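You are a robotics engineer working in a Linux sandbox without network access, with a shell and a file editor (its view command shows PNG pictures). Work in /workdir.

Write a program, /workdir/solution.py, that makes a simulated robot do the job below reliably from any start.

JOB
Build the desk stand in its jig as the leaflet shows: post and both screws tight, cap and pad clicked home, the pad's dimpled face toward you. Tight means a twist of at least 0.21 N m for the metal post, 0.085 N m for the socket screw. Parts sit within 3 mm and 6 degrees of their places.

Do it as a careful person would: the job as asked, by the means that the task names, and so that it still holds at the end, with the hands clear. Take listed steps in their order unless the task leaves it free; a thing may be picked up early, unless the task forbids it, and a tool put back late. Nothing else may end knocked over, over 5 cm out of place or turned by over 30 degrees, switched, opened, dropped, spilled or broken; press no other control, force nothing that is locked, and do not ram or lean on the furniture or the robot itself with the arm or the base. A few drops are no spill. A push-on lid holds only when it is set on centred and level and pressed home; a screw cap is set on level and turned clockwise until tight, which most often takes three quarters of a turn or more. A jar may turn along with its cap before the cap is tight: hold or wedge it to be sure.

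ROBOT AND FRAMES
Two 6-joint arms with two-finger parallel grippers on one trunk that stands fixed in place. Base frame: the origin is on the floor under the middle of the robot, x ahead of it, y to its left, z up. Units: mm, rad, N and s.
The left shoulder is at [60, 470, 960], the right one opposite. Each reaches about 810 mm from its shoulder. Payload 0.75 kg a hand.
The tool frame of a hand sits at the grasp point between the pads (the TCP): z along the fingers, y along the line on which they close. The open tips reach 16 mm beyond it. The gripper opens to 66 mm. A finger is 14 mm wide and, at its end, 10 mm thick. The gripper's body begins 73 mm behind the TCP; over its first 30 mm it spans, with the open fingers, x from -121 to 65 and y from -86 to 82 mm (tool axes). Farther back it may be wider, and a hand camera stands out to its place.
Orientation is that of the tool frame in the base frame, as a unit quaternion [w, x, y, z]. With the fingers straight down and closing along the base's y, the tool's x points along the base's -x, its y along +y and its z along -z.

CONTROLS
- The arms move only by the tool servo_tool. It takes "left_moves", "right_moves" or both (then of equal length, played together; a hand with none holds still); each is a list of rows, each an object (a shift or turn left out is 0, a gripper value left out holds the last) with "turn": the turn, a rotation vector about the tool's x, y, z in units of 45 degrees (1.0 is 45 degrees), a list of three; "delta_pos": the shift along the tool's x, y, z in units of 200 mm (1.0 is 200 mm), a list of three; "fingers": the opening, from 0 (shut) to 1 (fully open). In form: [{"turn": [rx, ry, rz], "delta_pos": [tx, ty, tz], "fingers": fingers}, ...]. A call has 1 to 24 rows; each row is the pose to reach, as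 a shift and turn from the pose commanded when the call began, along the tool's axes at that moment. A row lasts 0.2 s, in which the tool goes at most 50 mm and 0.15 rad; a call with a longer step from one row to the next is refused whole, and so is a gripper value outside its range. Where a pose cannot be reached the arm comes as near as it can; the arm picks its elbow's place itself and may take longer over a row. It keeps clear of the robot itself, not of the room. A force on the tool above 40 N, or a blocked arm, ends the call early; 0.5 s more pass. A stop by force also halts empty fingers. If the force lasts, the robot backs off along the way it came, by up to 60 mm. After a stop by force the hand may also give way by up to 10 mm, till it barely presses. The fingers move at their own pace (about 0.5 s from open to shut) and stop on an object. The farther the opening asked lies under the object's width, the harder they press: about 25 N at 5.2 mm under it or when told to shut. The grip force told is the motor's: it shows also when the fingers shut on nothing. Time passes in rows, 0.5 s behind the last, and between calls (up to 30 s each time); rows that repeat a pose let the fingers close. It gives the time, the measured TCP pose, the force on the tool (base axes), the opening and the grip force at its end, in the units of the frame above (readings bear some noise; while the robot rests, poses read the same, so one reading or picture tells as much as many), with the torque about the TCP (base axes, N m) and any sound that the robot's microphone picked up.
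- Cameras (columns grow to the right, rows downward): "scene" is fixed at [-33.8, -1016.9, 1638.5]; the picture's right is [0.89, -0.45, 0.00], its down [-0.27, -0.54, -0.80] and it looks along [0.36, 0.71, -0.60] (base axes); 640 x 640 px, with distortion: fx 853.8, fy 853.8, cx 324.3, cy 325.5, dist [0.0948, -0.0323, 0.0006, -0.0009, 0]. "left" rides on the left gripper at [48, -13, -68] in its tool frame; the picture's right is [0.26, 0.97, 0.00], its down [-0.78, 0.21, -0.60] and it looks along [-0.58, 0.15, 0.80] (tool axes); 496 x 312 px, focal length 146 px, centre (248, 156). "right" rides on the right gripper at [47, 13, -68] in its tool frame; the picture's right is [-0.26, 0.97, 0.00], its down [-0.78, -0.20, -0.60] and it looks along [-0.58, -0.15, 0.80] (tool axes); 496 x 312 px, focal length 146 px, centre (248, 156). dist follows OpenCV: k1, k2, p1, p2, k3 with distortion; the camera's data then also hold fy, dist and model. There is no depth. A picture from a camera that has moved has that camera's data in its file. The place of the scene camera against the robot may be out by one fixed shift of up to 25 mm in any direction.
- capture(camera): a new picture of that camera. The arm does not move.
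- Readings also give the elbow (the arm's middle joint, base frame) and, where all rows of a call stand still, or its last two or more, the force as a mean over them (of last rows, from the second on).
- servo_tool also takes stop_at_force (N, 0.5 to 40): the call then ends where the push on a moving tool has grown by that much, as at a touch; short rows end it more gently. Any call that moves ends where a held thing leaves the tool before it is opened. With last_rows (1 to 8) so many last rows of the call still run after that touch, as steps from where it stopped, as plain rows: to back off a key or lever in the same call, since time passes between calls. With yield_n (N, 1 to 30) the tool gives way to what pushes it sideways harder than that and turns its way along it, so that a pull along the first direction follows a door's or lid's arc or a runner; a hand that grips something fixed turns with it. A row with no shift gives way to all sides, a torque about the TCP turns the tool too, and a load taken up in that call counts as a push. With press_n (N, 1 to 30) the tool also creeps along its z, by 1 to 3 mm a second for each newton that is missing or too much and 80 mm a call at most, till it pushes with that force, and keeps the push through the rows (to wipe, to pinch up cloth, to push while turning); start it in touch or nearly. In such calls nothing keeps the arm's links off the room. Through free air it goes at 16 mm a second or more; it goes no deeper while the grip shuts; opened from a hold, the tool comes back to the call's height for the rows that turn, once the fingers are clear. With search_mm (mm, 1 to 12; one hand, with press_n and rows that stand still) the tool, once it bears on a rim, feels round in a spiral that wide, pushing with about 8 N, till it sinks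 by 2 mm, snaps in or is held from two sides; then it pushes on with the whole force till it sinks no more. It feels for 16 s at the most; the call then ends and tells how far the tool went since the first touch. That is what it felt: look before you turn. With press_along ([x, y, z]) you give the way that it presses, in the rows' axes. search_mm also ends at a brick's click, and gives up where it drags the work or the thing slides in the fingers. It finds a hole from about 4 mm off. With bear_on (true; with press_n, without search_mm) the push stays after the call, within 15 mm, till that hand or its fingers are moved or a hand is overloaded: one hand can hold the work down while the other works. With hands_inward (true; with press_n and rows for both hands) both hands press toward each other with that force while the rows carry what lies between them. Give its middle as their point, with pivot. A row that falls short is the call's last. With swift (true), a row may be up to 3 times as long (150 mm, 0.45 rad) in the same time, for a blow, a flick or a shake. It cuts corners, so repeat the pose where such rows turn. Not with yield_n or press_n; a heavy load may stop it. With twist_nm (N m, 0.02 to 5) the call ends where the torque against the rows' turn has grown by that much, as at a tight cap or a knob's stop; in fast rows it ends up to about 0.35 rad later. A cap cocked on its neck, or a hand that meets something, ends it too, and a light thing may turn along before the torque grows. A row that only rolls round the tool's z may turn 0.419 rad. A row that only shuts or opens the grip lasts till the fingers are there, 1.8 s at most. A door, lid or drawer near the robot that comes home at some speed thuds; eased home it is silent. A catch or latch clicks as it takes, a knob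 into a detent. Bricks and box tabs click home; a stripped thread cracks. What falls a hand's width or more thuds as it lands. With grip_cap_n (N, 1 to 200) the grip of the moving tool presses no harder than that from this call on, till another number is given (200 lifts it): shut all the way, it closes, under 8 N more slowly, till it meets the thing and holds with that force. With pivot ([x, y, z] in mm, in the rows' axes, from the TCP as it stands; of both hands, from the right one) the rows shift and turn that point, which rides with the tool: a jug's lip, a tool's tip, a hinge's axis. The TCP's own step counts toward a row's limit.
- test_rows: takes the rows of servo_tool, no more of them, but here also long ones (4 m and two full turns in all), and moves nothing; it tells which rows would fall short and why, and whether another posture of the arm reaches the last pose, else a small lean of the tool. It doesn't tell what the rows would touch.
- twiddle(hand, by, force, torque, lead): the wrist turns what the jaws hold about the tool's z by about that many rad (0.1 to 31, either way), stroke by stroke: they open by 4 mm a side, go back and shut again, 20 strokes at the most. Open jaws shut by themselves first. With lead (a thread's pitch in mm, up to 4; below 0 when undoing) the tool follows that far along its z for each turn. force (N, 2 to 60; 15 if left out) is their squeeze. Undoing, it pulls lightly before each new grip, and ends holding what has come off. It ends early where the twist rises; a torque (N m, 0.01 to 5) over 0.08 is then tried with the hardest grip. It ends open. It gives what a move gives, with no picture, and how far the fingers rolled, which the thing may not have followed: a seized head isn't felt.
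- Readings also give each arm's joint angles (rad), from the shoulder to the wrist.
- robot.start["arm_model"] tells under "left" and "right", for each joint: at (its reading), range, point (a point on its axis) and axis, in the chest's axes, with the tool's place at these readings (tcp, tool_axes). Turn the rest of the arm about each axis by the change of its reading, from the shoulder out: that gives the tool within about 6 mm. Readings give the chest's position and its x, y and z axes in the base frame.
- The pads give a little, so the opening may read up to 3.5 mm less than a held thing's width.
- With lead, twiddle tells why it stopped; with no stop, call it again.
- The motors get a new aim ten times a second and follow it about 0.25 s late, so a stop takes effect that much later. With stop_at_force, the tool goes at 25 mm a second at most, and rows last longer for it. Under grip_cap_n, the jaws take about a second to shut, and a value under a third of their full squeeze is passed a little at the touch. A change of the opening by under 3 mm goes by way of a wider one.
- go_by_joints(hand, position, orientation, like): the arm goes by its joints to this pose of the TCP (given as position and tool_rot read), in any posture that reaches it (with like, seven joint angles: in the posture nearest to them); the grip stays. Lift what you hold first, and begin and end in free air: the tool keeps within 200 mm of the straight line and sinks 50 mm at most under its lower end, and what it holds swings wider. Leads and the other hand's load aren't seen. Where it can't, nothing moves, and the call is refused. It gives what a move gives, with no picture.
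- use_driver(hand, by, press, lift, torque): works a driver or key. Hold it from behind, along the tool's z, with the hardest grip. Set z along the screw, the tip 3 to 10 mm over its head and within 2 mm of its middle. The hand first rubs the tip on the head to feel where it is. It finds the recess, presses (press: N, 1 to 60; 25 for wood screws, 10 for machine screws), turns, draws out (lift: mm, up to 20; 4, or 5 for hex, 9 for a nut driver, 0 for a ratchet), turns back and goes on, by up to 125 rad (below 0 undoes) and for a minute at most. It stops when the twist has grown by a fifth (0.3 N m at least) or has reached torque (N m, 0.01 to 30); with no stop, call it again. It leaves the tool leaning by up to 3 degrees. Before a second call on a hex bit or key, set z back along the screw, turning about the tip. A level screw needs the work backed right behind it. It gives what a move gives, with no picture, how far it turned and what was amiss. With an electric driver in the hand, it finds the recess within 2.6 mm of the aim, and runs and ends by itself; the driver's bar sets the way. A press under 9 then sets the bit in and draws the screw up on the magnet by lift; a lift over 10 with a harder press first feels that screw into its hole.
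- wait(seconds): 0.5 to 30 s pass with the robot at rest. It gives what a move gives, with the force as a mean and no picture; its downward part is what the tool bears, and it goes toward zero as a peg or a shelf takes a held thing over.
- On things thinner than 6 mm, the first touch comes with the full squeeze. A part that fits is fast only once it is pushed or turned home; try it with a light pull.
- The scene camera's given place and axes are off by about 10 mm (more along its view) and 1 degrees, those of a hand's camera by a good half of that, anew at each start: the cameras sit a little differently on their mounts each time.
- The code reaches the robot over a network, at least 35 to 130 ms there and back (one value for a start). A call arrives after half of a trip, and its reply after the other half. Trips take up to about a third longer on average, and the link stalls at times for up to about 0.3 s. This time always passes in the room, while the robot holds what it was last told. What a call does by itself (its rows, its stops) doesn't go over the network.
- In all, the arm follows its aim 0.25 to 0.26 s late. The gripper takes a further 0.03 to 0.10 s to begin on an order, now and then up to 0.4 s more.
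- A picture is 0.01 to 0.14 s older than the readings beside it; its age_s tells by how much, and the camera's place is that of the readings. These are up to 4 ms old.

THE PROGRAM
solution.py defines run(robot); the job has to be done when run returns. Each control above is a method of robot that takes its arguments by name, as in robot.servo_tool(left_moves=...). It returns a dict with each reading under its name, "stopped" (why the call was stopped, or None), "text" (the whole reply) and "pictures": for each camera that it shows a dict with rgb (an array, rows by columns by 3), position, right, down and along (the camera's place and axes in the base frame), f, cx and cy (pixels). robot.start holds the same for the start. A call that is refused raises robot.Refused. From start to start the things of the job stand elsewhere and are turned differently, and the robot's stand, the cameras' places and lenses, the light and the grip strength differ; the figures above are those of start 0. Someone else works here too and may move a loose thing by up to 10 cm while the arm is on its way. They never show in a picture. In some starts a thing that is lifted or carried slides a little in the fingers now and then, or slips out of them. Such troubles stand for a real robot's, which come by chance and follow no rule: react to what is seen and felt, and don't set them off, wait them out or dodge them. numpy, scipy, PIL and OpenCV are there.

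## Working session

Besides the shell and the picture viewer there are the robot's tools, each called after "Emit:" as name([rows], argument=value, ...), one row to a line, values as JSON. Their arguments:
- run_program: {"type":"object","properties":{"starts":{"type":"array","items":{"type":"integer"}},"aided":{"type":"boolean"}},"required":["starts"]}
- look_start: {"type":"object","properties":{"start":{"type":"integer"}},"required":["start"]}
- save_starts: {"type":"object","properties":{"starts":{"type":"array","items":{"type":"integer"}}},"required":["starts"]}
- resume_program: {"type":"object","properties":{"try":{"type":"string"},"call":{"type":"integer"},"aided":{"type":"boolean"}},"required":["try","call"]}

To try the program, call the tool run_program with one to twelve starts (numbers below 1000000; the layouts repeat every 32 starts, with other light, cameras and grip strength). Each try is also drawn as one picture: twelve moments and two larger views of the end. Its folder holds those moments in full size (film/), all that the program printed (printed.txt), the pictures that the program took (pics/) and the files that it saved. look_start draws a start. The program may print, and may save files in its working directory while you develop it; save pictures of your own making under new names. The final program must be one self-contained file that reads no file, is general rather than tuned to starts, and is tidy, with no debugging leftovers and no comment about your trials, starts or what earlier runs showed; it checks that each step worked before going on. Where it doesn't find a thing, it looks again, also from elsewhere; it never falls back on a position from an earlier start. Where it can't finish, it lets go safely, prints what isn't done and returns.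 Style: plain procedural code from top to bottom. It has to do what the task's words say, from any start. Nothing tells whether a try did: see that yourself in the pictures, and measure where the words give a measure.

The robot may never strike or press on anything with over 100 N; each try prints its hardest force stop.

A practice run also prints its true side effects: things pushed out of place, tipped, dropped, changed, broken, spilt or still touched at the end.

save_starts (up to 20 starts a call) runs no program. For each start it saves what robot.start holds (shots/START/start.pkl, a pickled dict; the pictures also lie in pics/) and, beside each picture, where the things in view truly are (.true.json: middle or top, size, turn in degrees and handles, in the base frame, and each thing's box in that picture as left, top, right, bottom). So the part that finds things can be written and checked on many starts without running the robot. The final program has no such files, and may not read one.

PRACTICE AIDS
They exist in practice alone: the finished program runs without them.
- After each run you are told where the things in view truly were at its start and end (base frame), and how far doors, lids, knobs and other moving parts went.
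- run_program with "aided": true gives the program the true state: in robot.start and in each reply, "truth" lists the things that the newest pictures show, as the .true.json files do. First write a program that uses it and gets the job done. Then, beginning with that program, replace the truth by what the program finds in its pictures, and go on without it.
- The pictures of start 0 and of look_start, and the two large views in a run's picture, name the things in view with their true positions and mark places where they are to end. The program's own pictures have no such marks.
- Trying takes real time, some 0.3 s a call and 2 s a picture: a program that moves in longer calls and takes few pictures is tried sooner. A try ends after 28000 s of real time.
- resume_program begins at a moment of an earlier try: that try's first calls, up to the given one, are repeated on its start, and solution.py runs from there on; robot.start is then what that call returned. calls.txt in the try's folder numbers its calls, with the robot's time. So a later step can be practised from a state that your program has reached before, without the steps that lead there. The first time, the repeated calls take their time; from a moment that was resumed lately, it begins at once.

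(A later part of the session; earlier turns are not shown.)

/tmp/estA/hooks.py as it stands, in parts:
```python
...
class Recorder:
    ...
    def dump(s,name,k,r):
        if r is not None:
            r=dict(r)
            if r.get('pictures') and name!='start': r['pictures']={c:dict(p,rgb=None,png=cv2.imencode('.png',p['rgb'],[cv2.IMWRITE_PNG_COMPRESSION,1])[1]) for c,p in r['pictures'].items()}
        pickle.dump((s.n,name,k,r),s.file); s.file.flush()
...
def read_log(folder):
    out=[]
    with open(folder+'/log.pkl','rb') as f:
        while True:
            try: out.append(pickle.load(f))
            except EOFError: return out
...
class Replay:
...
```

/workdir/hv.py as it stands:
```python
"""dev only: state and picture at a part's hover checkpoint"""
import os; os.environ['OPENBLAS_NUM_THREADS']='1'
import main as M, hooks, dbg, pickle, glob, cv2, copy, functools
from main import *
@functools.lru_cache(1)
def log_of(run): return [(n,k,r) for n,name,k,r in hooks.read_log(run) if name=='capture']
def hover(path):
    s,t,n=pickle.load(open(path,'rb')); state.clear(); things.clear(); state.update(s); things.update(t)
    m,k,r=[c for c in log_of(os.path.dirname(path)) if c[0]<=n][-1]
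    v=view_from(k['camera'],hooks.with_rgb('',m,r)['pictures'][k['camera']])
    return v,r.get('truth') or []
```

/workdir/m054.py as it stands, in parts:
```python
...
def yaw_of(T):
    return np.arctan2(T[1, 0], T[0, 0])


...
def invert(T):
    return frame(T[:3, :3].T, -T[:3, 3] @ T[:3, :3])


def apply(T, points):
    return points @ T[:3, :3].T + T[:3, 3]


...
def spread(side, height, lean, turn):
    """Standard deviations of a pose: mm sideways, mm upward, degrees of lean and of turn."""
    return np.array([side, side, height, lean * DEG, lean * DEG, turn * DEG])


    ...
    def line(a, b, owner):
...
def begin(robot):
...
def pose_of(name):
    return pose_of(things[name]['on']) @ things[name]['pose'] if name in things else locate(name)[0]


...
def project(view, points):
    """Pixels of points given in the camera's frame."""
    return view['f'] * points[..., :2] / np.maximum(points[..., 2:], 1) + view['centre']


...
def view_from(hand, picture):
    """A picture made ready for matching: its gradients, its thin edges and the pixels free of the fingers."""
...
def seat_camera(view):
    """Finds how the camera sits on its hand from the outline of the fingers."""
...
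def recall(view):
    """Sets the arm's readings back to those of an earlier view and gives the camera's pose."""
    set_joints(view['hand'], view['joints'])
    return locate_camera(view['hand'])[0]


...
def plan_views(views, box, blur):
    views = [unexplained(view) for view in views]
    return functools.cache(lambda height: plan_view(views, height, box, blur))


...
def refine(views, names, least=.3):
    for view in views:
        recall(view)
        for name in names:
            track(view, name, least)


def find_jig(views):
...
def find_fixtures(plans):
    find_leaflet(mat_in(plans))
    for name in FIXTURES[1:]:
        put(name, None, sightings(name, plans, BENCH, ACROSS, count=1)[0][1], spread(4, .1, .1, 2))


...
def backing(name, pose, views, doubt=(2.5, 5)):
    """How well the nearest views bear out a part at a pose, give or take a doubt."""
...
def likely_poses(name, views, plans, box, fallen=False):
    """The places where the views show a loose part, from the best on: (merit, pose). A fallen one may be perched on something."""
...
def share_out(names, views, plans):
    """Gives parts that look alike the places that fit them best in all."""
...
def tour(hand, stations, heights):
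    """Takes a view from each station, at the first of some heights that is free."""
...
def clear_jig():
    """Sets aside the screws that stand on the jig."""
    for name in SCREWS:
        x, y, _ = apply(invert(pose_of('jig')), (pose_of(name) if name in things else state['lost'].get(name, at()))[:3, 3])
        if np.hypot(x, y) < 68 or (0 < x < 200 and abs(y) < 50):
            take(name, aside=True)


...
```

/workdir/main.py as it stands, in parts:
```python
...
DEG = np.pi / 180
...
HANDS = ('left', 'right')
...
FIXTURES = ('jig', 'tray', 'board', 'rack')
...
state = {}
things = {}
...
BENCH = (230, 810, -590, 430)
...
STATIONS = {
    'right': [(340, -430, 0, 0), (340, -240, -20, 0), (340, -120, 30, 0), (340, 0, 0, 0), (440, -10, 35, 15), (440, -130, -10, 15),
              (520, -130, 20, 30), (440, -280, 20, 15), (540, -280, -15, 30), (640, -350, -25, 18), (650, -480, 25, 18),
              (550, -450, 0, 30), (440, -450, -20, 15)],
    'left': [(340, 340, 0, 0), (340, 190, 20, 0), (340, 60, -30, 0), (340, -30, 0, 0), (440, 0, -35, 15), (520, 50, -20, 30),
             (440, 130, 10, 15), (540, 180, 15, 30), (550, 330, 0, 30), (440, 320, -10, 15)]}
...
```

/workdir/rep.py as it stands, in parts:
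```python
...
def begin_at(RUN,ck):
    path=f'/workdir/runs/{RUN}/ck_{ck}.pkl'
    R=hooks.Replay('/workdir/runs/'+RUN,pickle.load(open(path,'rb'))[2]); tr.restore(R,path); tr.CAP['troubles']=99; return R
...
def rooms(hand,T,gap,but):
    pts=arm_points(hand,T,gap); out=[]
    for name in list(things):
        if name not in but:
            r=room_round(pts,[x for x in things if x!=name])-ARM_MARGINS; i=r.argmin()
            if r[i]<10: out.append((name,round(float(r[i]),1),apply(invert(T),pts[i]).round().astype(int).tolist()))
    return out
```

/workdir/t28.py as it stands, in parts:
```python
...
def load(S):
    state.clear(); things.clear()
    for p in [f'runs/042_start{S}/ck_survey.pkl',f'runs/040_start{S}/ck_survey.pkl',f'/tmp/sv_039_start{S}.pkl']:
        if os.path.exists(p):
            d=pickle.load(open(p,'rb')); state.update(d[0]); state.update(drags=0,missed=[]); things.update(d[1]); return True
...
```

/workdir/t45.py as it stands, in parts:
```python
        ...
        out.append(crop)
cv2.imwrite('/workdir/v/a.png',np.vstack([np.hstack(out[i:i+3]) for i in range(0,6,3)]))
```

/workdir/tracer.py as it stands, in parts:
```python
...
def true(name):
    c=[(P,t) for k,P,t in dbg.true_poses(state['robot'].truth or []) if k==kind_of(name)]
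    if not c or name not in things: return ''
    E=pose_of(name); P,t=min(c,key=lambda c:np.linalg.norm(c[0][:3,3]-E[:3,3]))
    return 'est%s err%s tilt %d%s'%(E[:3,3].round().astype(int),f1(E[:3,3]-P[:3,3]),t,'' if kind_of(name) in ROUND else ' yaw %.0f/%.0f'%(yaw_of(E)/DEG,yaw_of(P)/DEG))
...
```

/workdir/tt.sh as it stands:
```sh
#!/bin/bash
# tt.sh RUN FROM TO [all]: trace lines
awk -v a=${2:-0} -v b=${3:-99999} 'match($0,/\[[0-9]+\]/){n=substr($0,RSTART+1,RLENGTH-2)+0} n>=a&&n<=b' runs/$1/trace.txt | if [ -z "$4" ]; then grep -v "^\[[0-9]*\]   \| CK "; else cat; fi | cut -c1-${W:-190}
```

```bash
cd /workdir; ./tt.sh 054_start74 40 112 | cut -c1-220; echo ------; ./tt.sh 054_start19 40 230 | cut -c1-220
```

```text
[57] seen_close screw1 True [320.  32. 750.] 70 70 27 25 16 30 32 30 30 28 31 26 27 29 71  est[321  31 750] err(0.1 3.3 -0.0) tilt 0
[64] seen_close screw2 True [ 446. -186.  758.] 67 67 23 8 24 45 44 17 21 13 26 53 29 11 67  est[ 446 -186  758] err(125.3 -214.4 8.0) tilt 0
[74] seen_close screw2 True [ 446. -186.  758.] 75 75 21 11 36 44 55 12 21 24 24 42 32 5 74  est[ 446 -186  758] err(125.4 -214.2 8.0) tilt 0
[74] find_again screw2   est[ 446 -186  758] err(125.4 -214.2 8.0) tilt 0
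[74] PLAN screw2 right cost 11.4 tilt 36 w 9.6  relay [ 350. -435.]
[76] order servo_tool RuntimeError('an arm was stopped') None
[76] !! Trouble: an arm was stopped
[91] seen_close screw2 True [ 446. -186.  758.] 71 71 25 10 36 50 39 17 28 15 24 38 32 10 71  est[ 446 -186  758] err(125.4 -214.1 8.0) tilt 0
[91] find_again screw2   est[ 446 -186  758] err(125.4 -214.1 8.0) tilt 0
[91] PLAN screw2 right cost 11.2 tilt 36 w 9.6  relay [ 350. -435.]
[93] order servo_tool RuntimeError('an arm was stopped') None
[93] !! Trouble: an arm was stopped
[108] seen_close screw2 True [ 446. -186.  758.] 74 74 19 9 22 52 48 17 28 22 41 36 30 8 73  est[ 446 -186  758] err(125.4 -214.2 8.0) tilt 0
[108] find_again screw2   est[ 446 -186  758] err(125.4 -214.2 8.0) tilt 0
[108] PLAN screw2 right cost 11.2 tilt 36 w 9.6  relay [ 350. -435.]
[110] order servo_tool RuntimeError('an arm was stopped') None
[110] !! Trouble: an arm was stopped
------
[56] seen_close screw1 True [334. -82. 758.] 60 61 16 34 21 23 19 21 31 32 24 27 25 21 61  est[334 -83 758] err(2.1 6.8 -0.0) tilt 0
[64] seen_close screw2 False [308. -32. 758.] 5 4 11 -4 7 25 -3 11 26 14 17 26 10 7 25  
[69] seen_close screw2 False [ 576. -140.  756.] 29 29 9 1 7 6 8 3 13 6 11 16 -5 5 29  
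[74] seen_close screw2 False [498. 356. 750.] 15 15 8 12 24 25 25 8 13 6 30 16 16 8 29  
[79] seen_close screw2 False [490.  96. 756.] 7 7 12 29 1 6 23 8 22 6 -10 24 5 4 28  
[83] seen_close screw2 False [472. 400. 750.] 10 10 22 18 16 18 9 14 17 -0 9 1 -2 10 6  
[88] seen_close screw2 False [ 458. -518.  756.] 9 8 16 5 9 10 5 12 20 -18 17 22 16 1 17  
[93] seen_close screw2 False [422. -28. 758.] -0 -4 12 1 -4 15 21 2 -5 9 11 21 6 9 13  
[95] order servo_tool RuntimeError('an arm was stopped') None
[95] !! Trouble: an arm was stopped
[150] seen_close screw1 True [334. -82. 758.] 56 56 24 34 17 21 5 21 34 33 17 27 29 8 56  est[334 -84 758] err(1.9 6.5 0.0) tilt 0
[158] seen_close screw2 False [308. -30. 758.] 12 12 15 -1 9 25 3 10 24 21 5 24 5 5 23  
[163] seen_close screw2 False [422. -28. 758.] 2 3 14 -10 -1 20 16 -3 1 -10 5 19 -3 8 20  
[168] seen_close screw2 False [ 576. -138.  756.] 28 28 13 1 8 7 7 5 6 8 11 19 4 3 27  
[172] !! Trouble: the left arm fell short
[221] !! ENOUGH time
```

View /workdir/runs/054_start74/film.png

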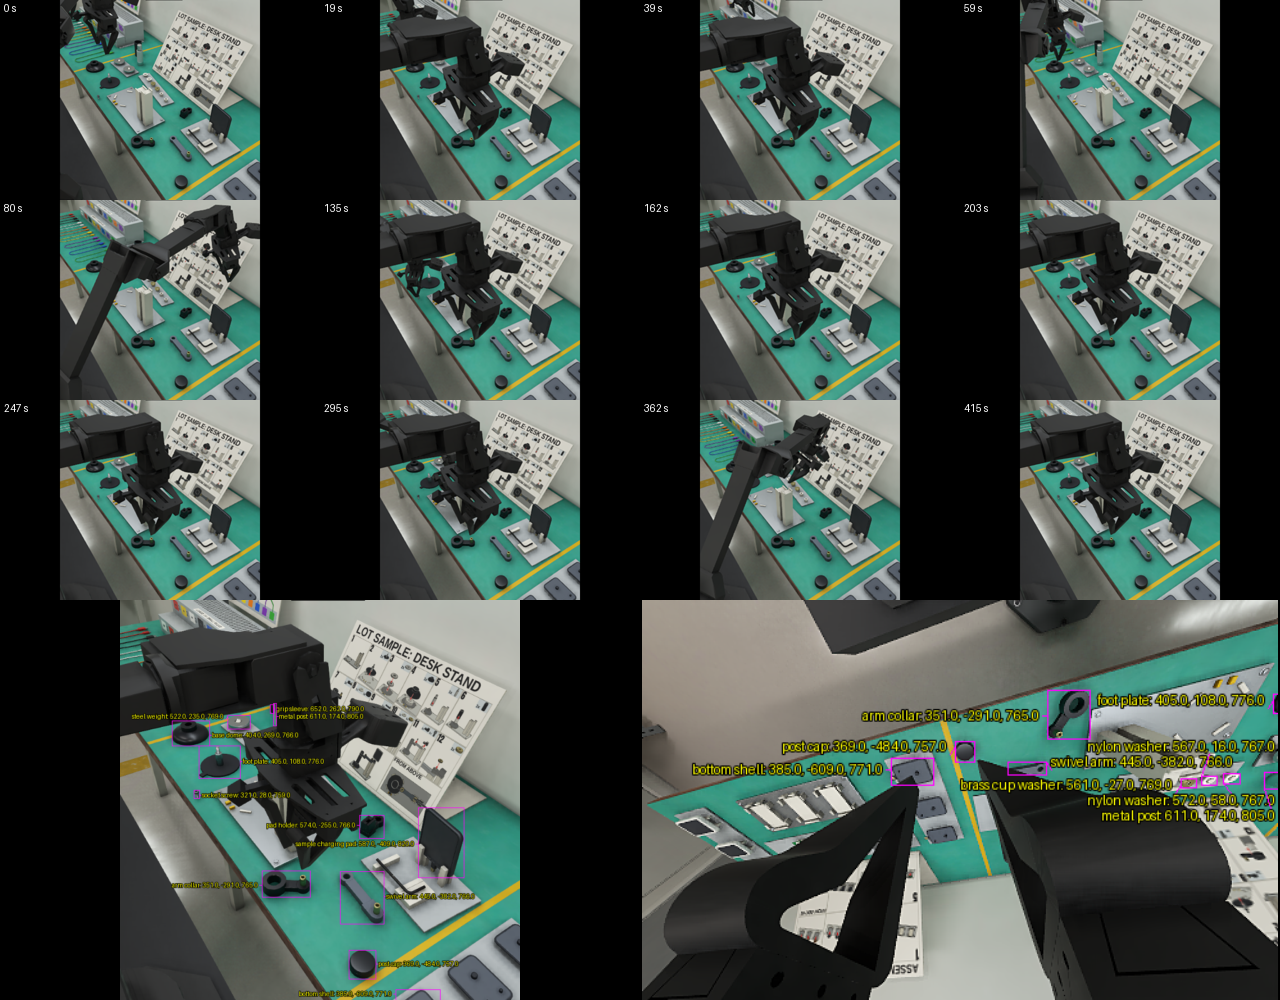

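```bash
cd /workdir; cat rep.py; cat > stops.py <<'EOF'
import sys,hooks,numpy as np
for run in sys.argv[1:]:
    L=hooks.read_log('runs/'+run); prev=None
    for n,name,k,r in L:
        if r and (r.get('stopped') or 'out of reach' in r.get('text','')):
            h=k.get('hand') or ('left' if 'left_moves' in k else 'right')
            print(run,n,name,h,len(k.get(h+'_moves',[])),'|',r['stopped'],'|',r['text'][:260].replace('\n',' '))
            print('   from',prev[h+'_position'],np.round(prev[h+'_joint angles'],2),'to',r[h+'_position'],np.round(r[h+'_joint angles'],2),'F',r[h+'_force'],'gap',r[h+'_finger_gap'])
        if r and 'left_position' in r: prev=r
EOF
python stops.py 054_start74 | head -4; python stops.py 054_start19 054_start46
```

```text
"""dev: from rep import *; R=start(RUN,ck) ; replay helpers"""
import sys,os; os.environ['OPENBLAS_NUM_THREADS']='1'; os.environ['NOSHOT']='1'; sys.path.insert(0,'/workdir')
import importlib
if os.environ.get('CODE'): sys.modules['main']=importlib.import_module(os.environ['CODE'])
import main as M, hooks, pickle, numpy as np
from main import *
os.makedirs('/tmp/w',exist_ok=True); os.chdir('/tmp/w')
import tracer as tr, dbg
class Halt(BaseException): pass
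def begin_at(RUN,ck):
    path=f'/workdir/runs/{RUN}/ck_{ck}.pkl'
    R=hooks.Replay('/workdir/runs/'+RUN,pickle.load(open(path,'rb'))[2]); tr.restore(R,path); tr.CAP['troubles']=99; return R
def until(RUN,ck,n):
    R=begin_at(RUN,ck); R.log=[l for l in R.log if l[0]<=n]
    try: M.build([x for x in SEATS if x not in state['built']])
    except hooks.Diverged as e: print('stopped at',R.n)
    return R
def rooms(hand,T,gap,but):
    pts=arm_points(hand,T,gap); out=[]
    for name in list(things):
        if name not in but:
            r=room_round(pts,[x for x in things if x!=name])-ARM_MARGINS; i=r.argmin()
            if r[i]<10: out.append((name,round(float(r[i]),1),apply(invert(T),pts[i]).round().astype(int).tolist()))
    return out
054_start74 76 servo_tool right 10 | stopped in row 6 (right hand): the force on the tool passed its limit at 45 N (the readings are from after the stop); the commanded pose is now the measured one | time: 193.3 left_position: [270.5, 464.7, 1054.9] left_tool_rot: [-0.002, -0.001, 1.0, -0.02] left_force: [0.1, -0.3, 0.3] left_moment: [-0.06, 0.02, 0.02] left_finger_gap: 65.9 left_gripper_force: 0.1 left_joint angles: [-0.012, -0.49, 0.0, 2.054, 0.04, 1.583
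   from [437.4, -202.9, 950.4] [0.5  0.83 0.   0.76 0.33 2.09 0.45] to [446.9, -197.5, 923.1] [0.51 0.9  0.   0.72 0.29 2.06 0.58] F [-4.5, -2.1, -0.7] gap 29.2
054_start74 93 servo_tool right 10 | stopped in row 6 (right hand): the force on the tool passed its limit at 47 N (the readings are from after the stop); the commanded pose is now the measured one | time: 235.6 left_position: [274.1, 465.3, 1055.7] left_tool_rot: [-0.002, 0.001, 1.0, -0.021] left_force: [0.1, 0.0, 0.4] left_moment: [-0.08, 0.07, -0.03] left_finger_gap: 65.9 left_gripper_force: 0.1 left_joint angles: [-0.016, -0.478, 0.0, 2.044, 0.042, 1.5
   from [435.3, -203.4, 948.0] [0.5  0.81 0.   0.8  0.32 2.07 0.44] to [444.9, -195.3, 924.3] [0.51 0.88 0.   0.74 0.3  2.04 0.58] F [0.9, 1.7, 2.2] gap 31.1
054_start19 95 servo_tool left 19 | stopped in row 17 (left hand): the force on the tool passed its limit at 50 N (the readings are from after the stop); the commanded pose is now the measured one | time: 245.7 left_position: [561.7, 331.1, 852.5] left_tool_rot: [0.023, 0.345, 0.938, 0.003] left_force: [-0.3, -1.6, 2.9] left_moment: [0.21, -0.32, 0.1] left_finger_gap: 65.6 left_gripper_force: 0.1 left_joint angles: [0.271, 0.661, 0.0, 1.279, -0.002, 1.155
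   from [275.4, 467.7, 1053.3] [ 0.01 -0.47  0.    2.05  0.    1.58  0.  ] to [561.7, 331.1, 852.5] [ 0.27  0.66  0.    1.28 -0.    1.16 -0.44] F [-0.3, -1.6, 2.9] gap 65.6
054_start46 554 servo_tool right 2 | stopped in row 1 (right hand): the force on the tool passed its limit at 40 N (the readings are from after the stop); the commanded pose is now the measured one | time: 824.8 left_position: [285.8, 475.8, 1059.0] left_tool_rot: [0.03, -0.001, 0.999, 0.034] left_force: [-0.3, 0.2, 0.4] left_mean force: [-0.09, -0.16, 0.11] left_moment: [0.04, 0.02, -0.02] left_finger_gap: 45.8 left_gripper_force: 0.1 left_joint angles: [
   from [474.4, -607.8, 771.7] [-0.55  0.82  0.    1.43  0.53  1.33  0.79] to [479.1, -605.7, 772.5] [-0.55  0.82  0.    1.44  0.55  1.31  0.79] F [-2.6, 1.8, 0.9] gap 50.4
054_start46 599 go_by_joints right 0 | stopped (right hand): the force on the tool passed its limit at 49 N (the readings are from after the stop); the commanded pose is now the measured one | time: 891.3 left_position: [285.8, 475.8, 1059.0] left_tool_rot: [0.03, -0.001, 0.999, 0.034] left_force: [-0.3, 0.1, 0.4] left_moment: [0.02, 0.0, 0.02] left_finger_gap: 45.8 left_gripper_force: 0.1 left_joint angles: [0.037, -0.482, 0.0, 2.037, -0.07, 1.529,
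   from [472.1, -589.8, 781.0] [ 0.02  0.61  0.    1.86 -0.94  0.91 -0.86] to [473.8, -587.5, 780.1] [ 0.02  0.61  0.    1.88 -0.96  0.88 -0.91] F [1.1, 1.0, 3.3] gap 59.0
```

```bash
cd /workdir; ./tt.sh 054_start46 40 130 | cut -c1-200; echo ...;  ./tt.sh 054_start46 530 632 | cut -c1-200; ls runs/054_start46 runs/054_start74 runs/054_start19| grep -v '^o_' | tr '\n' ' '
```

```text
[60] seen_close screw1 True [424. -94. 758.] 39 40 1 15 18 17 25 21 11 14 29 24 21 27 40  est[424 -95 758] err(-0.4 6.3 -0.0) tilt 0
[66] seen_close screw2 True [616.  38. 750.] 41 40 21 6 0 12 4 2 -0 10 10 8 25 10 39  est[618  36 750] err(194.2 137.5 -8.0) tilt 0
[73] seen_close screw1 True [424. -95. 758.] 59 59 50 26 29 27 29 26 28 28 24 27 33 51 62  est[424 -95 758] err(0.1 6.1 -0.0) tilt 0
[73] find_again screw1   est[424 -95 758] err(0.1 6.1 -0.0) tilt 0
[73] PLAN screw1 right cost 6.5 tilt 12 w 9.6  relay [ 335. -450.]
[77] approach screw1 True 0.62 est[424 -95 758] err(-0.1 6.3 0.0) tilt 0
[86] grasp screw1 right gap 8.7 F 32.8
[88] pick screw1   gap 8.7 est[424 -93 783] err(0.1 8.1 -1.6) tilt 0
s6:2.6 s3:0.1 [105]   look r screw1:0.73
[105] set_down screw1   est[ 335 -450  750] err(5.6 5.1 0.0) tilt 0
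[105] PLAN foot left cost 2.2 tilt 18 w 15.6  
[110] approach foot True 0.51 est[402 112 750] err(-2.7 6.7 -0.1) tilt 0 yaw -69/-70
[119] grasp foot left gap 14.7 F 33.2
[121] pick foot   gap 14.7 est[400 111 773] err(-3.5 7.8 0.3) tilt 0 yaw -69/-70
[125] bring foot  (-1.2 1.4 10.9) gap 14.7 est[413 -37 769] err(-0.1 6.9 1.0) tilt 1 yaw -88/-90
...
[531] seen_close sleeve True [ 486. -574.  770.] 34 12 20 13 15 34 10 6 20 12 17 34 23 6 40 LYING est[ 487 -568  770] err(-198.5 -679.3 20.0) tilt 0
[531] find_again sleeve   est[ 487 -568  770] err(-198.5 -679.3 20.0) tilt 0
[531] PLAN sleeve right cost 3.4 tilt 54 w 40 LYING relay [425. 165.]
[536] approach sleeve True 0.40 est[ 481 -570  770] err(-203.6 -680.9 20.0) tilt 0
[554] order servo_tool RuntimeError('an arm was stopped') None
[554] !! Trouble: an arm was stopped
[558] PLAN sleeve right cost 3.4 tilt 54 w 40 LYING relay [425. 165.]
[562] approach sleeve True 0.40 est[ 471 -568  770] err(-214.4 -678.9 20.0) tilt 0
[584] !! Trouble: the fingers missed the sleeve
[588] seen_close sleeve True [ 470. -568.  770.] 33 13 10 7 17 35 15 8 9 8 19 34 15 9 36 LYING est[ 470 -647  770] err(-215.0 -757.7 20.0) tilt 0
[588] find_again sleeve   est[ 470 -647  770] err(-215.0 -757.7 20.0) tilt 0
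[588] PLAN sleeve right cost 4.3 tilt 54 w 40 LYING relay [425. 165.]
[592] approach sleeve True 0.38 est[ 463 -648  770] err(-221.6 -759.3 20.0) tilt 0
[599] order go_by_joints RuntimeError('an arm was stopped') None
[599] !! Trouble: an arm was stopped
[603] PLAN sleeve right cost 4.3 tilt 54 w 40 LYING relay [425. 165.]
[607] approach sleeve True 0.37 est[ 468 -652  770] err(-217.1 -762.9 20.0) tilt 0
[610] !! Trouble: the right arm fell short
[612] PLAN sleeve right cost 4.9 tilt 54 w 40 LYING relay [425. 165.]
[616] approach sleeve True 0.35 est[ 469 -651  770] err(-216.2 -761.7 20.0) tilt 0
[619] !! Trouble: the right arm fell short
[621] PLAN sleeve right cost 4.8 tilt 54 w 40 LYING relay [425. 165.]
[625] approach sleeve True 0.37 est[ 469 -650  770] err(-216.0 -760.8 20.0) tilt 0
[628] !! Trouble: the right arm fell short
[628] !! Not done: sleeve, collar, cap, nylon1, arm, cup1, nylon2, screw1, holder, cup2, screw2, pad
runs/054_start19: calls.txt film film.png log.pkl pics printed.txt solution.py trace.txt  runs/054_start46: calls.txt ck_clear_jig.pkl ck_dome.pkl ck_dome_hover.pkl ck_foot.pkl ck_foot_hover.pkl ck_post.pkl ck_post_hover.pkl ck_survey.pkl ck_weight1.pkl ck_weight1_hover.pkl ck_weight2.pkl ck_weight2_hover.pkl ck_withdraw.pkl film film.png log.pkl pics printed.txt solution.py trace.txt  runs/054_start74: calls.txt ck_survey.pkl ck_withdraw.pkl film film.png log.pkl pics printed.txt solution.py trace.txt 
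```

```bash
cd /workdir; cat > t49.py <<'EOF'
from rep import *
R=begin_at('054_start74','survey'); R.log=[l for l in R.log if l[0]<=76]
g=M.move
def mv(hand,*goals,**k):
    print('move',R.n,[ (T[:3,3].round().tolist(), round(np.arccos(-T[2,2])/DEG), rooms(hand,T,30,['screw2'])) for T in goals]); return g(hand,*goals,**k)
M.move=mv
try: M.clear_jig()
except (RuntimeError,hooks.Diverged) as e: print(e)
T=pose_of('right'); print(T.round(2), pose_of('jig').round(2)); print(rooms('right',T,30,[]))
print('tower in tool', apply(invert(T)@pose_of('jig'),np.array([(x,y,z) for x,z in((122.5,147),(150.5,147),(165.5,164),(185.5,164)) for y in (-17,17)])).round())
print(state['errors']['right'][:6]/DEG)
EOF
python t49.py
```

```text
move 64 [([452.0, -251.0, 891.0], 48, []), ([452.0, -251.0, 891.0], 48, []), ([273.0, -470.0, 1050.0], 0, []), ([273.0, -470.0, 1050.0], 0, []), ([273.0, -470.0, 1050.0], 0, [])]
move 66 [([273.0, 470.0, 1053.0], 1, []), ([273.0, 470.0, 1053.0], 1, []), ([443.0, -119.0, 891.0], 48, []), ([443.0, -119.0, 891.0], 48, []), ([446.0, -122.0, 838.0], 48, [])]
move 69 [([441.0, -121.0, 891.0], 48, []), ([441.0, -121.0, 891.0], 48, []), ([273.0, 470.0, 1050.0], 0, []), ([273.0, 470.0, 1050.0], 0, []), ([273.0, 470.0, 1050.0], 0, [])]
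move 71 [([271.0, -470.0, 1053.0], 0, []), ([271.0, -470.0, 1053.0], 0, []), ([453.0, -251.0, 891.0], 48, []), ([453.0, -251.0, 891.0], 48, []), ([453.0, -251.0, 838.0], 48, [])]
move 74 [([455.0, -252.0, 951.0], 47, []), ([455.0, -252.0, 951.0], 47, []), ([435.0, -197.0, 954.0], 36, []), ([435.0, -197.0, 954.0], 36, []), ([455.0, -186.0, 819.0], 36, [('jig', 0.1, [65, -32, -62])])]
an arm was stopped
[[  -0.82    0.04   -0.57  446.65]
 [   0.03    1.      0.02 -192.62]
 [   0.57   -0.     -0.82  925.55]
 [   0.      0.      0.      1.  ]] [[  0.01   1.    -0.   414.98]
 [ -1.     0.01   0.   -40.89]
 [  0.     0.     1.   750.02]
 [  0.     0.     0.     1.  ]]
[('jig', 3.2, [10, -25, 17])]
tower in tool [[ 25.  27.  52.]
 [ -3.  29.  32.]
 [ 23.  -1.  51.]
 [ -4.   1.  31.]
 [ 33. -16.  36.]
 [  5. -14.  17.]
 [ 32. -36.  36.]
 [  4. -34.  16.]]
[-0.37 -0.58  0.78  2.28 -1.26  1.61]
```

```bash
cd /workdir; ./tt.sh 054_start46 440 531 all | cut -c1-200; ls runs/054_start46/o_04* runs/054_start46/o_05*; ls runs/054_start19/o_*; cat mp.py; cat lg.py
```

```text
[447]   settle 3 (-0.5 0.0 0.2) trim (-0.9 -0.0 1.3) stretch 570
ahead -0.5 lat 0.2 turned 9.1 [450] stroke 3.03 gap 30.5 F 33 d(1.1 -1.2 -0.7) z 858.7 M 0.04 [('met', [415, -44, 853], 0, -93)]
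[452]   settle 0 (0.0 -0.1 -0.2) trim (-0.9 -0.0 1.3) stretch 570
ahead -0.5 lat 0.2 turned 12.1 [455] stroke 3.03 gap 30.9 F 33 d(1.0 -0.9 -0.4) z 858.2 M 0.03 [('met', [416, -44, 853], 0, 94)]
[458]   look r post:0.46
[461]   settle 1 (0.3 -0.1 0.0) trim (-1.1 0.0 1.3) stretch 570
ahead -0.5 lat 0.2 turned 15.1 [464] stroke 3.03 gap 30.6 F 33 d(0.6 -0.1 -0.3) z 857.7 M 0.05 [('met', [416, -44, 852], 0, -80)]
[467]   look r post:0.44
[470]   settle 1 (0.0 0.0 0.8) trim (-1.1 0.0 0.9) stretch 570
ahead -0.5 lat 0.2 turned 18.2 [473] stroke 3.03 gap 30.5 F 32 d(0.7 -1.0 -0.8) z 858.2 M 0.04 [('met', [416, -44, 851], 0, 107)]
[476]   look r post:0.47
[479]   settle 1 (-0.0 0.1 -0.2) trim (-1.1 -0.0 1.0) stretch 570
ahead -0.5 lat 0.2 turned 21.2 [481] stroke 0.80 gap 30.6 F 33 d(0.4 -0.2 -0.0) z 857.0 M -0.01 [('met', [416, -44, 851], 0, 61)]
[482] stroke 0.79 gap 30.6 F 34 d(0.4 -0.1 -0.0) z 857.0 M 0.08 [('met', [416, -44, 851], 0, 16)]
[483] stroke 0.79 gap 30.6 F 33 d(-0.3 0.3 -0.2) z 856.9 M 0.06 [('met', [415, -44, 851], 0, -29)]
[484] stroke 0.65 gap 30.6 F 33 d(0.0 0.2 -0.1) z 856.7 M 0.02 [('met', [415, -44, 851], 0, -67)]
[487]   look r post:0.44
[490]   settle 1 (0.1 -0.5 0.6) trim (-1.1 0.2 0.6) stretch 570
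ahead -0.5 lat 0.2 turned 24.2 [492] stroke 0.78 gap 31.0 F 33 d(0.2 0.2 -0.0) z 857.5 M 0.09 [('met', [416, -44, 851], 0, -112)]
[493] stroke 0.72 gap 30.7 F 33 d(1.9 -1.1 -0.4) z 857.5 M 0.63 [('met', [415, -46, 850], 0, -138)]
[498] wind_up 0.300 True 55 58 54 34 d(0.1 -0.6 0.2) gap 30.4 []
[502]   look r post:0.63
[502] tighten post   est[414 -38 794] err(-0.8 8.1 -1.2) tilt 0
[502] CK post 724 877
[502] PLAN sleeve right cost 1.2 tilt 6 w 40  
[504]   look r sleeve:0.15
[505]   look r sleeve:0.15
[507]   look r sleeve:0.16
[507] approach sleeve False 0.16 est[ 466 -528  750] err(-219.0 -639.0 0.0) tilt 0
[509]   look r 
[511]   look r 
[511] seen_close sleeve False [ 466. -528.  750.] 11 11 28 9 4 11 3 7 28 11 4 11 3 10 31  
[514]   look r 
[516]   look r 
[518]   look r 
[520]   look r 
[522]   look r 
[525]   look r 
[527]   look r 
[527] seen_close sleeve False [ 384. -560.  782.] 28 14 23 7 14 31 17 8 23 6 17 35 20 11 35  
[529]   look r 
[531]   look r 
[531] seen_close sleeve True [ 486. -574.  770.] 34 12 20 13 15 34 10 6 20 12 17 34 23 6 40 LYING est[ 487 -568  770] err(-198.5 -679.3 20.0) tilt 0
[531] find_again sleeve   est[ 487 -568  770] err(-198.5 -679.3 20.0) tilt 0
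[531] PLAN sleeve right cost 3.4 tilt 54 w 40 LYING relay [425. 165.]
runs/054_start46/o_0511_close_sleeve.jpg
runs/054_start46/o_0527_close_sleeve.jpg
runs/054_start46/o_0531_close_sleeve.jpg
runs/054_start46/o_0588_close_sleeve.jpg
runs/054_start19/o_0056_close_screw1.jpg
runs/054_start19/o_0064_close_screw2.jpg
runs/054_start19/o_0069_close_screw2.jpg
runs/054_start19/o_0074_close_screw2.jpg
runs/054_start19/o_0079_close_screw2.jpg
runs/054_start19/o_0083_close_screw2.jpg
runs/054_start19/o_0088_close_screw2.jpg
runs/054_start19/o_0093_close_screw2.jpg
runs/054_start19/o_0150_close_screw1.jpg
runs/054_start19/o_0158_close_screw2.jpg
runs/054_start19/o_0163_close_screw2.jpg
runs/054_start19/o_0168_close_screw2.jpg
"""dev only: mp.py RUN:N RUN:N ... pictures from several runs"""
import sys,os; os.environ['OPENBLAS_NUM_THREADS']='1'
import hooks,cv2,numpy as np,functools
crop=eval(os.environ.get('C','(170,20,330,150)')); S=int(os.environ.get('S',3)); out=[]
@functools.lru_cache(1)
def caps(run): return [(n,r) for n,name,k,r in hooks.read_log('runs/'+run) if name=='capture']
for a in sys.argv[1:]:
    if ':' in a: run,a=a.split(':'); run=run if '_' in run else os.environ.get('R','039')+'_start'+run
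    m,r=min(caps(run),key=lambda c:abs(c[0]-int(a))); p=list(hooks.with_rgb(0,0,r)['pictures'].values())[0]['rgb']
    p=(255*(p/255)**float(os.environ.get('G',.7))).astype(np.uint8)[crop[1]:crop[3],crop[0]:crop[2]]
    p=cv2.resize(p,None,fx=S,fy=S,interpolation=cv2.INTER_CUBIC); cv2.putText(p,run[9:]+':'+str(m),(5,20),0,.7,(255,0,0),2); out.append(p)
    if 'T' in os.environ: print(run,m,[(t['name'][:9],[round(c) for c in t['centre']],t['tilt'],int(t['yaw'])) for t in r.get('truth') or [] if any(k in t['name'] for k in os.environ['T'].split(','))])
c=min(int(os.environ.get('N',3)),len(out)); out+=[0*out[0]]*(-len(out)%c)
cv2.imwrite('v/a.png',np.vstack([np.hstack(out[i:i+c]) for i in range(0,len(out),c)])[...,::-1])
"""dev only: lg.py RUN FROM TO: readings of the calls"""
import sys,hooks,numpy as np
np.set_printoptions(suppress=True,precision=1,linewidth=200)
last="right"
for n,name,k,r in hooks.read_log('runs/'+sys.argv[1]):
    if int(sys.argv[2])<=n<=int(sys.argv[3]) and name!='capture':
        h=k.get('hand') or ('left' if 'left_moves' in k else 'right' if 'right_moves' in k else None)
        if h: last=h
        h=h or last
        print(n,name[:5],h[0],len(k.get(h+'_moves',[])),r.get('refused') or (np.array(r[h+'_position']),np.array(r[h+'_joint angles'])[[0,1,3,4,5,6]].round(2).tolist(),r[h+'_finger_gap'],r[h+'_force'],(r['stopped'] or '')[:200]))ls: cannot access 'runs/054_start46/o_04*': No such file or directory
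```

View /workdir/runs/054_start19/film.png

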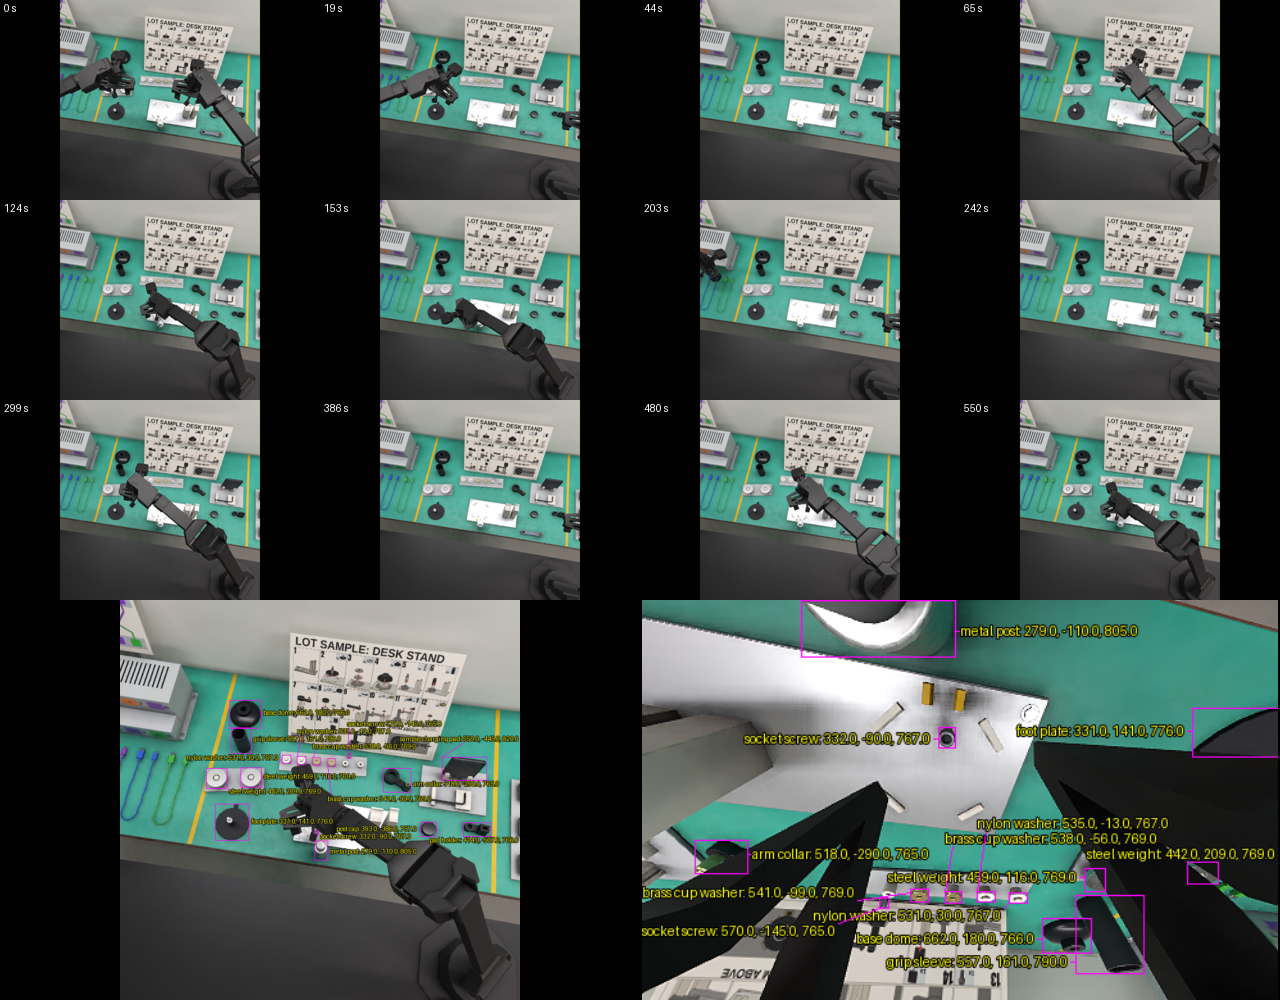

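```bash
cd /workdir; cat t28.py | head -30; ls shots | tr '\n' ' '; cat > t50.py <<'EOF'
import json,glob,numpy as np,collections,os
D=collections.defaultdict(list)
for d in sorted(glob.glob('shots/*')):
    T={}
    for f in glob.glob(d+'/pics/*.true.json')+glob.glob(d+'/*.true.json'):
        j=json.load(open(f)); j=j if isinstance(j,list) else j.get('things',j)
        for t in j: T[(t['name'],tuple(t.get('centre') or t.get('middle') or t.get('top')))]=t
    jig=[t for t in T.values() if 'jig' in t['name']]
    if not jig: print(d,'no jig',set(t['name'] for t in T.values()) if d.endswith('/0') else ''); continue
    c=np.array(jig[0]['centre'])
    for (n,p),t in T.items(): D[n].append(np.r_[(np.array(p)-c)[:2],p[2],t.get('size',[0,0,0])])
for n,v in D.items():
    v=np.array(v); print('%-24s'%n,len(v),v.min(0).round(),v.max(0).round())
EOF
python t50.py | head -50
```

```text
from hv import *
import time,sys
def load(S):
    state.clear(); things.clear()
    for p in [f'runs/042_start{S}/ck_survey.pkl',f'runs/040_start{S}/ck_survey.pkl',f'/tmp/sv_039_start{S}.pkl']:
        if os.path.exists(p):
            d=pickle.load(open(p,'rb')); state.update(d[0]); state.update(drags=0,missed=[]); things.update(d[1]); return True
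def upto(S,part):
    load(S)
    for name in SEATS:
        if name==part: return
        put(name,SEATS[name][0],invert(pose_of(SEATS[name][0]))@seat_of(name),spread(.1,.1,.1,.1)); state['built'].append(name)
if __name__=='__main__':
  for a in sys.argv[1:]:
    S,name=a.split(':'); upto(int(S),name); kind=kind_of(name)
    lowest=SEATS[name][3] - 8 if kind == 'nylon' else 2
    tk=efforts(name,resting(name),lift_for(name)); gv=efforts(name, raised(seat_of(name), lowest), SEATS[name][2] + 10 - lowest, [7])
    print(a,pose_of(name)[:3,3].round(),'jigframe',apply(invert(pose_of('jig')),pose_of(name)[:3,3]).round(),'jig',pose_of('jig')[:2,3].round(),'lying'*is_lying(pose_of(name)),'take',(tk<FREE).sum((1,2)),tk.min((1,2)).round(),'give',(gv<FREE).sum((1,2)),gv.min((1,2)).round(),'spots',len(free_spots(name)))
0 1 10 11 12 13 14 15 16 17 18 19 2 20 21 22 23 24 25 26 27 28 29 3 30 31 4 5 6 7 8 9 shots/0 no jig {'base dome', 'brass cup washer', 'grip sleeve', 'foot plate', 'steel weight', 'nylon washer', 'metal post', 'sample charging pad', 'socket screw', 'pad holder', 'swivel arm', 'arm collar', 'post cap'}
shots/1 no jig 
shots/10 no jig 
shots/11 no jig 
shots/12 no jig 
shots/13 no jig 
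shots/14 no jig 
shots/15 no jig 
shots/16 no jig 
shots/17 no jig 
shots/18 no jig 
shots/19 no jig 
shots/2 no jig 
shots/20 no jig 
shots/21 no jig 
shots/22 no jig 
shots/23 no jig 
shots/24 no jig 
shots/25 no jig 
shots/26 no jig 
shots/27 no jig 
shots/28 no jig 
shots/29 no jig 
shots/3 no jig 
shots/30 no jig 
shots/31 no jig 
shots/4 no jig 
shots/5 no jig 
shots/6 no jig 
shots/7 no jig 
shots/8 no jig 
shots/9 no jig 
```

```bash
cd /workdir; ls /tmp/sv_0* | wc -l; cat > t50.py <<'EOF'
from t28 import *
import json,glob,collections
D=collections.defaultdict(list)
for S in range(32):
    if not load(S): print('none',S); continue
    J=pose_of('jig')[:2,3]; c=np.array([min((365,415),key=lambda a:abs(a-J[0])),min((-95,-45,5,55),key=lambda a:abs(a-J[1]))])
    T={}
    for f in glob.glob(f'shots/{S}/**/*.true.json',recursive=True):
        j=json.load(open(f)); j=j if isinstance(j,list) else j.get('things',j)
        for t in j: T[(t['name'],tuple(t.get('centre') or t.get('middle') or t.get('top')))]=t
    for (n,p),t in T.items(): D[n].append(np.r_[np.array(p)[:2]-c,p[2]])
    for n in FIXTURES: D[n].append(np.r_[pose_of(n)[:2,3]-c,yaw_of(pose_of(n))/DEG])
    D['leaflet'].append(np.r_[state['leaflet'][:2,3]-c,yaw_of(state['leaflet'])/DEG])
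for n,v in D.items():
    v=np.array(v); print('%-24s'%n,len(v),v.min(0).round(),v.max(0).round(),np.sort(v[:,1])[[1,2,-3,-2]].round() if len(v)>4 else '',np.sort(v[:,0])[[1,2,-3,-2]].round() if len(v)>4 else '')
EOF
python t50.py | head -50
cat > t51.py <<'EOF'
from rep import *
RUN=sys.argv[1]; R=hooks.Replay('/workdir/runs/'+RUN); M.begin(R)
for hand in HANDS: M.seat_camera(M.view_from(hand,R.start['pictures'][hand]))
views=[view for hand in HANDS for view in M.tour(hand, STATIONS[hand], [975])]
M.find_jig(views); M.find_fixtures(plan_views(views, BENCH, 2.5)); M.refine(views, FIXTURES, .35)
pickle.dump((views,{k:v for k,v in state.items() if k!='robot'},dict(things)),open(f'/tmp/views_{RUN}.pkl','wb'))
EOF
(python t51.py 054_start46 & python t51.py 054_start19; wait); cat > t52.py <<'EOF'
from rep import *
import cv2
def getv(RUN):
    views,s,t=pickle.load(open(f'/tmp/views_{RUN}.pkl','rb')); state.clear(); state.update(s); things.clear(); things.update(t); return views
def ortho(views,z=750,box=(200,900,-680,560),C=1.5):
    xs,ys=np.arange(box[1],box[0],-C),np.arange(box[3],box[2],-C); grid=np.dstack([*np.meshgrid(xs,ys,indexing='ij'),np.full((len(xs),len(ys)),z)])
    acc=0; W=1e-9
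    for v in views:
        cam=recall(v); a=apply(invert(cam),grid); p=project(v,a).astype(np.float32)
        im=cv2.remap(np.dstack([v['rgb'],v['free']*255]).astype(np.uint8),p[...,0],p[...,1],cv2.INTER_LINEAR).astype(float)
        w=(im[...,3:]>250)*(a[...,2:]>10)*((cam[2,3]-z)/np.linalg.norm(a,axis=2,keepdims=True))**12
        acc=acc+w*im[...,:3]; W=W+w
    im=(acc/W).astype(np.uint8)
    for y in range(-600,560,100): cv2.putText(im,str(y),(int((box[3]-y)/C),12),0,.4,(255,0,0),1); cv2.line(im,(int((box[3]-y)/C),0),(int((box[3]-y)/C),20),(255,0,0))
    for x in range(300,900,100): cv2.putText(im,str(x),(0,int((box[1]-x)/C)),0,.4,(255,0,0),1)
    return im
if __name__=='__main__':
    cv2.imwrite('/workdir/v/a.png',np.vstack([ortho(getv(r)) for r in sys.argv[1:]])[...,::-1])
EOF
python t52.py 054_start46 054_start19
```

```text
22
foot plate               32 [-59. 116. 776.] [ 18. 236. 776.] [119. 126. 193. 195.] [-56. -55.   4.   8.]
steel weight             64 [ 58. 141. 769.] [169. 306. 769.] [171. 175. 304. 304.] [ 66.  67. 162. 167.]
base dome                32 [-66. 258. 766.] [297. 349. 766.] [275. 276. 340. 346.] [-49. -49.  21.  32.]
grip sleeve              32 [ 86. 112. 790.] [330. 374. 790.] [156. 182. 352. 358.] [ 88. 150. 311. 322.]
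arm collar               32 [ -84. -381.  765.] [276. -73. 765.] [-374. -367. -195. -186.] [-82. -81. 153. 168.]
swivel arm               32 [ -86. -456.  766.] [336.   8. 766.] [-432. -390. -164.    1.] [-85. -77. 281. 300.]
pad holder               31 [ -66. -463.  766.] [ 333. -128.  766.] [-462. -460. -190. -166.] [-59. -47. 284. 319.]
nylon washer             63 [109. -24. 767.] [181. 125. 767.] [ -9.  -7. 103. 115.] [116. 116. 178. 181.]
brass cup washer         64 [ 122. -108.  769.] [180.  39. 769.] [-95. -93.  18.  29.] [126. 128. 176. 179.]
metal post               32 [-90. -15. 805.] [305. 374. 805.] [ -5.   9. 359. 362.] [-86. -83. 290. 292.]
post cap                 32 [ -98. -460.  757.] [ 263. -201.  757.] [-456. -454. -212. -207.] [-79. -77. 115. 172.]
sample charging pad      32 [ 130. -398.  820.] [ 223. -304.  820.] [-393. -392. -321. -306.] [150. 156. 194. 195.]
socket screw             32 [ -99. -332.  759.] [242. 220. 767.] [-239. -236.  179.  201.] [-96. -66. 204. 218.]
jig                      32 [-12.  -3. -91.] [  5.   8. -89.] [-2. -1.  6.  7.] [-10.  -7.   4.   5.]
tray                     32 [  65.  189. -120.] [166. 265. -65.] [221. 222. 262. 265.] [ 72.  86. 152. 158.]
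board                    32 [121. -84. -98.] [179.  24. -76.] [-70. -66.   6.  13.] [122. 126. 176. 177.]
rack                     32 [ 123. -402. -123.] [ 225. -303.  -75.] [-398. -389. -316. -303.] [154. 160. 194. 196.]
leaflet                  32 [ 205. -109.  -93.] [235.   7. -85.] [-103.  -85.  -23.  -17.] [211. 213. 233. 235.]
hex key                  1 [  98. -336.  770.] [  98. -336.  770.]  
fastener board           1 [144.  -1. 761.] [144.  -1. 761.]  
```

View /workdir/v/a.png

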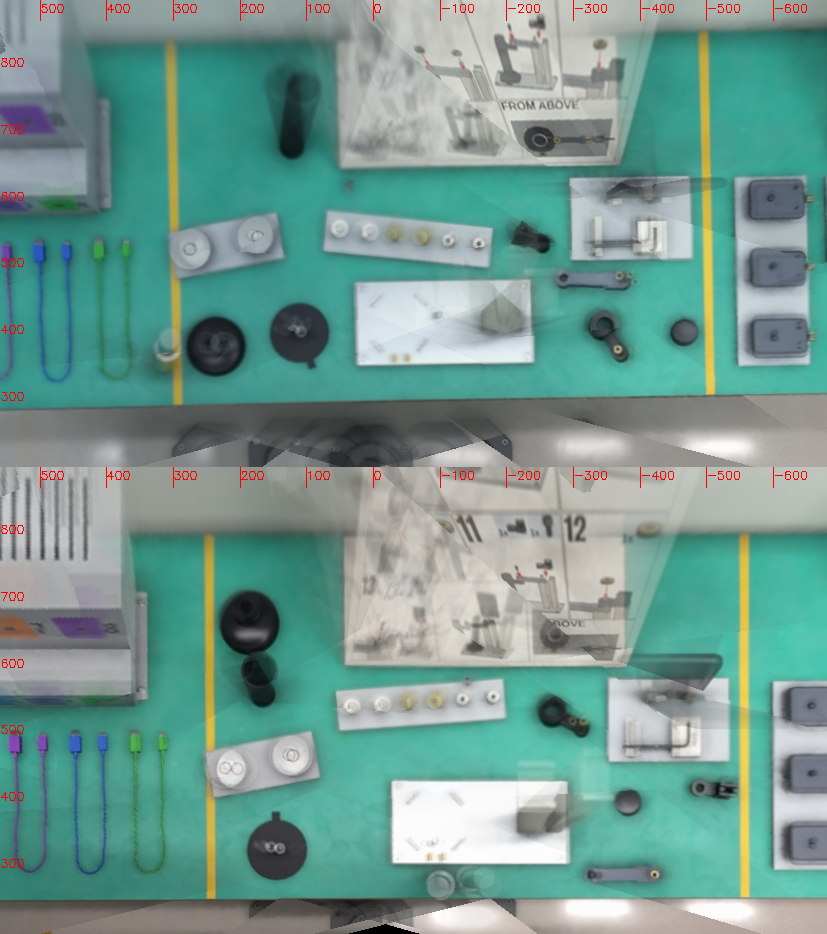

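```bash
cd /workdir; cat > t53.py <<'EOF'
from t52 import *
views=getv('054_start46')
put('pad', 'rack', at(z=9), spread(1.5, .3, 1, 1.5))
for k, number in enumerate('12'):
    put('weight' + number, 'tray', at(-47.5 + 95 * k, 0, 16), spread(.6, .2, .1, 0))
    put('nylon' + number, 'board', at(BOARD_POSTS[k], 0, 16), spread(.4, .2, .1, 0))
    put('cup' + number, 'board', at(BOARD_POSTS[k + 2], 0, 16), spread(.5, .2, .1, 0))
plans = plan_views(views, BENCH, 2); share_out(('dome','foot'),views,plans)
for n in ('sleeve','post'): print(n,[(round(float(m),2),p[:2,3].round().tolist()) for m,p in likely_poses(n,views,plans,BENCH)])
print(backing('sleeve',at(685,116,750),views))
views=getv('054_start19')
im=np.vstack([np.hstack([ortho(views,z,(480,850,280,620),1.2) for z in zz]) for zz in ((800,830,860),(890,920,950))])
a=cv2.imread('/workdir/runs/054_start19/o_0069_close_screw2.jpg')[...,::-1]; a=cv2.resize(a,None,fx=im.shape[1]/a.shape[1],fy=im.shape[1]/a.shape[1])
cv2.imwrite('/workdir/v/a.png',np.vstack([im,a[:420]])[...,::-1])
EOF
python t53.py
```

```text
sleeve [(0.54, [466.0, -528.0]), (0.5, [390.0, -530.0]), (0.46, [464.0, -560.0]), (0.41, [380.0, -356.0]), (0.38, [464.0, -542.0])]
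post [(1.35, [356.0, 316.0]), (0.53, [796.0, -362.0]), (0.51, [610.0, -66.0]), (0.49, [424.0, -518.0]), (0.45, [426.0, -534.0])]
0.3797383232428537
```

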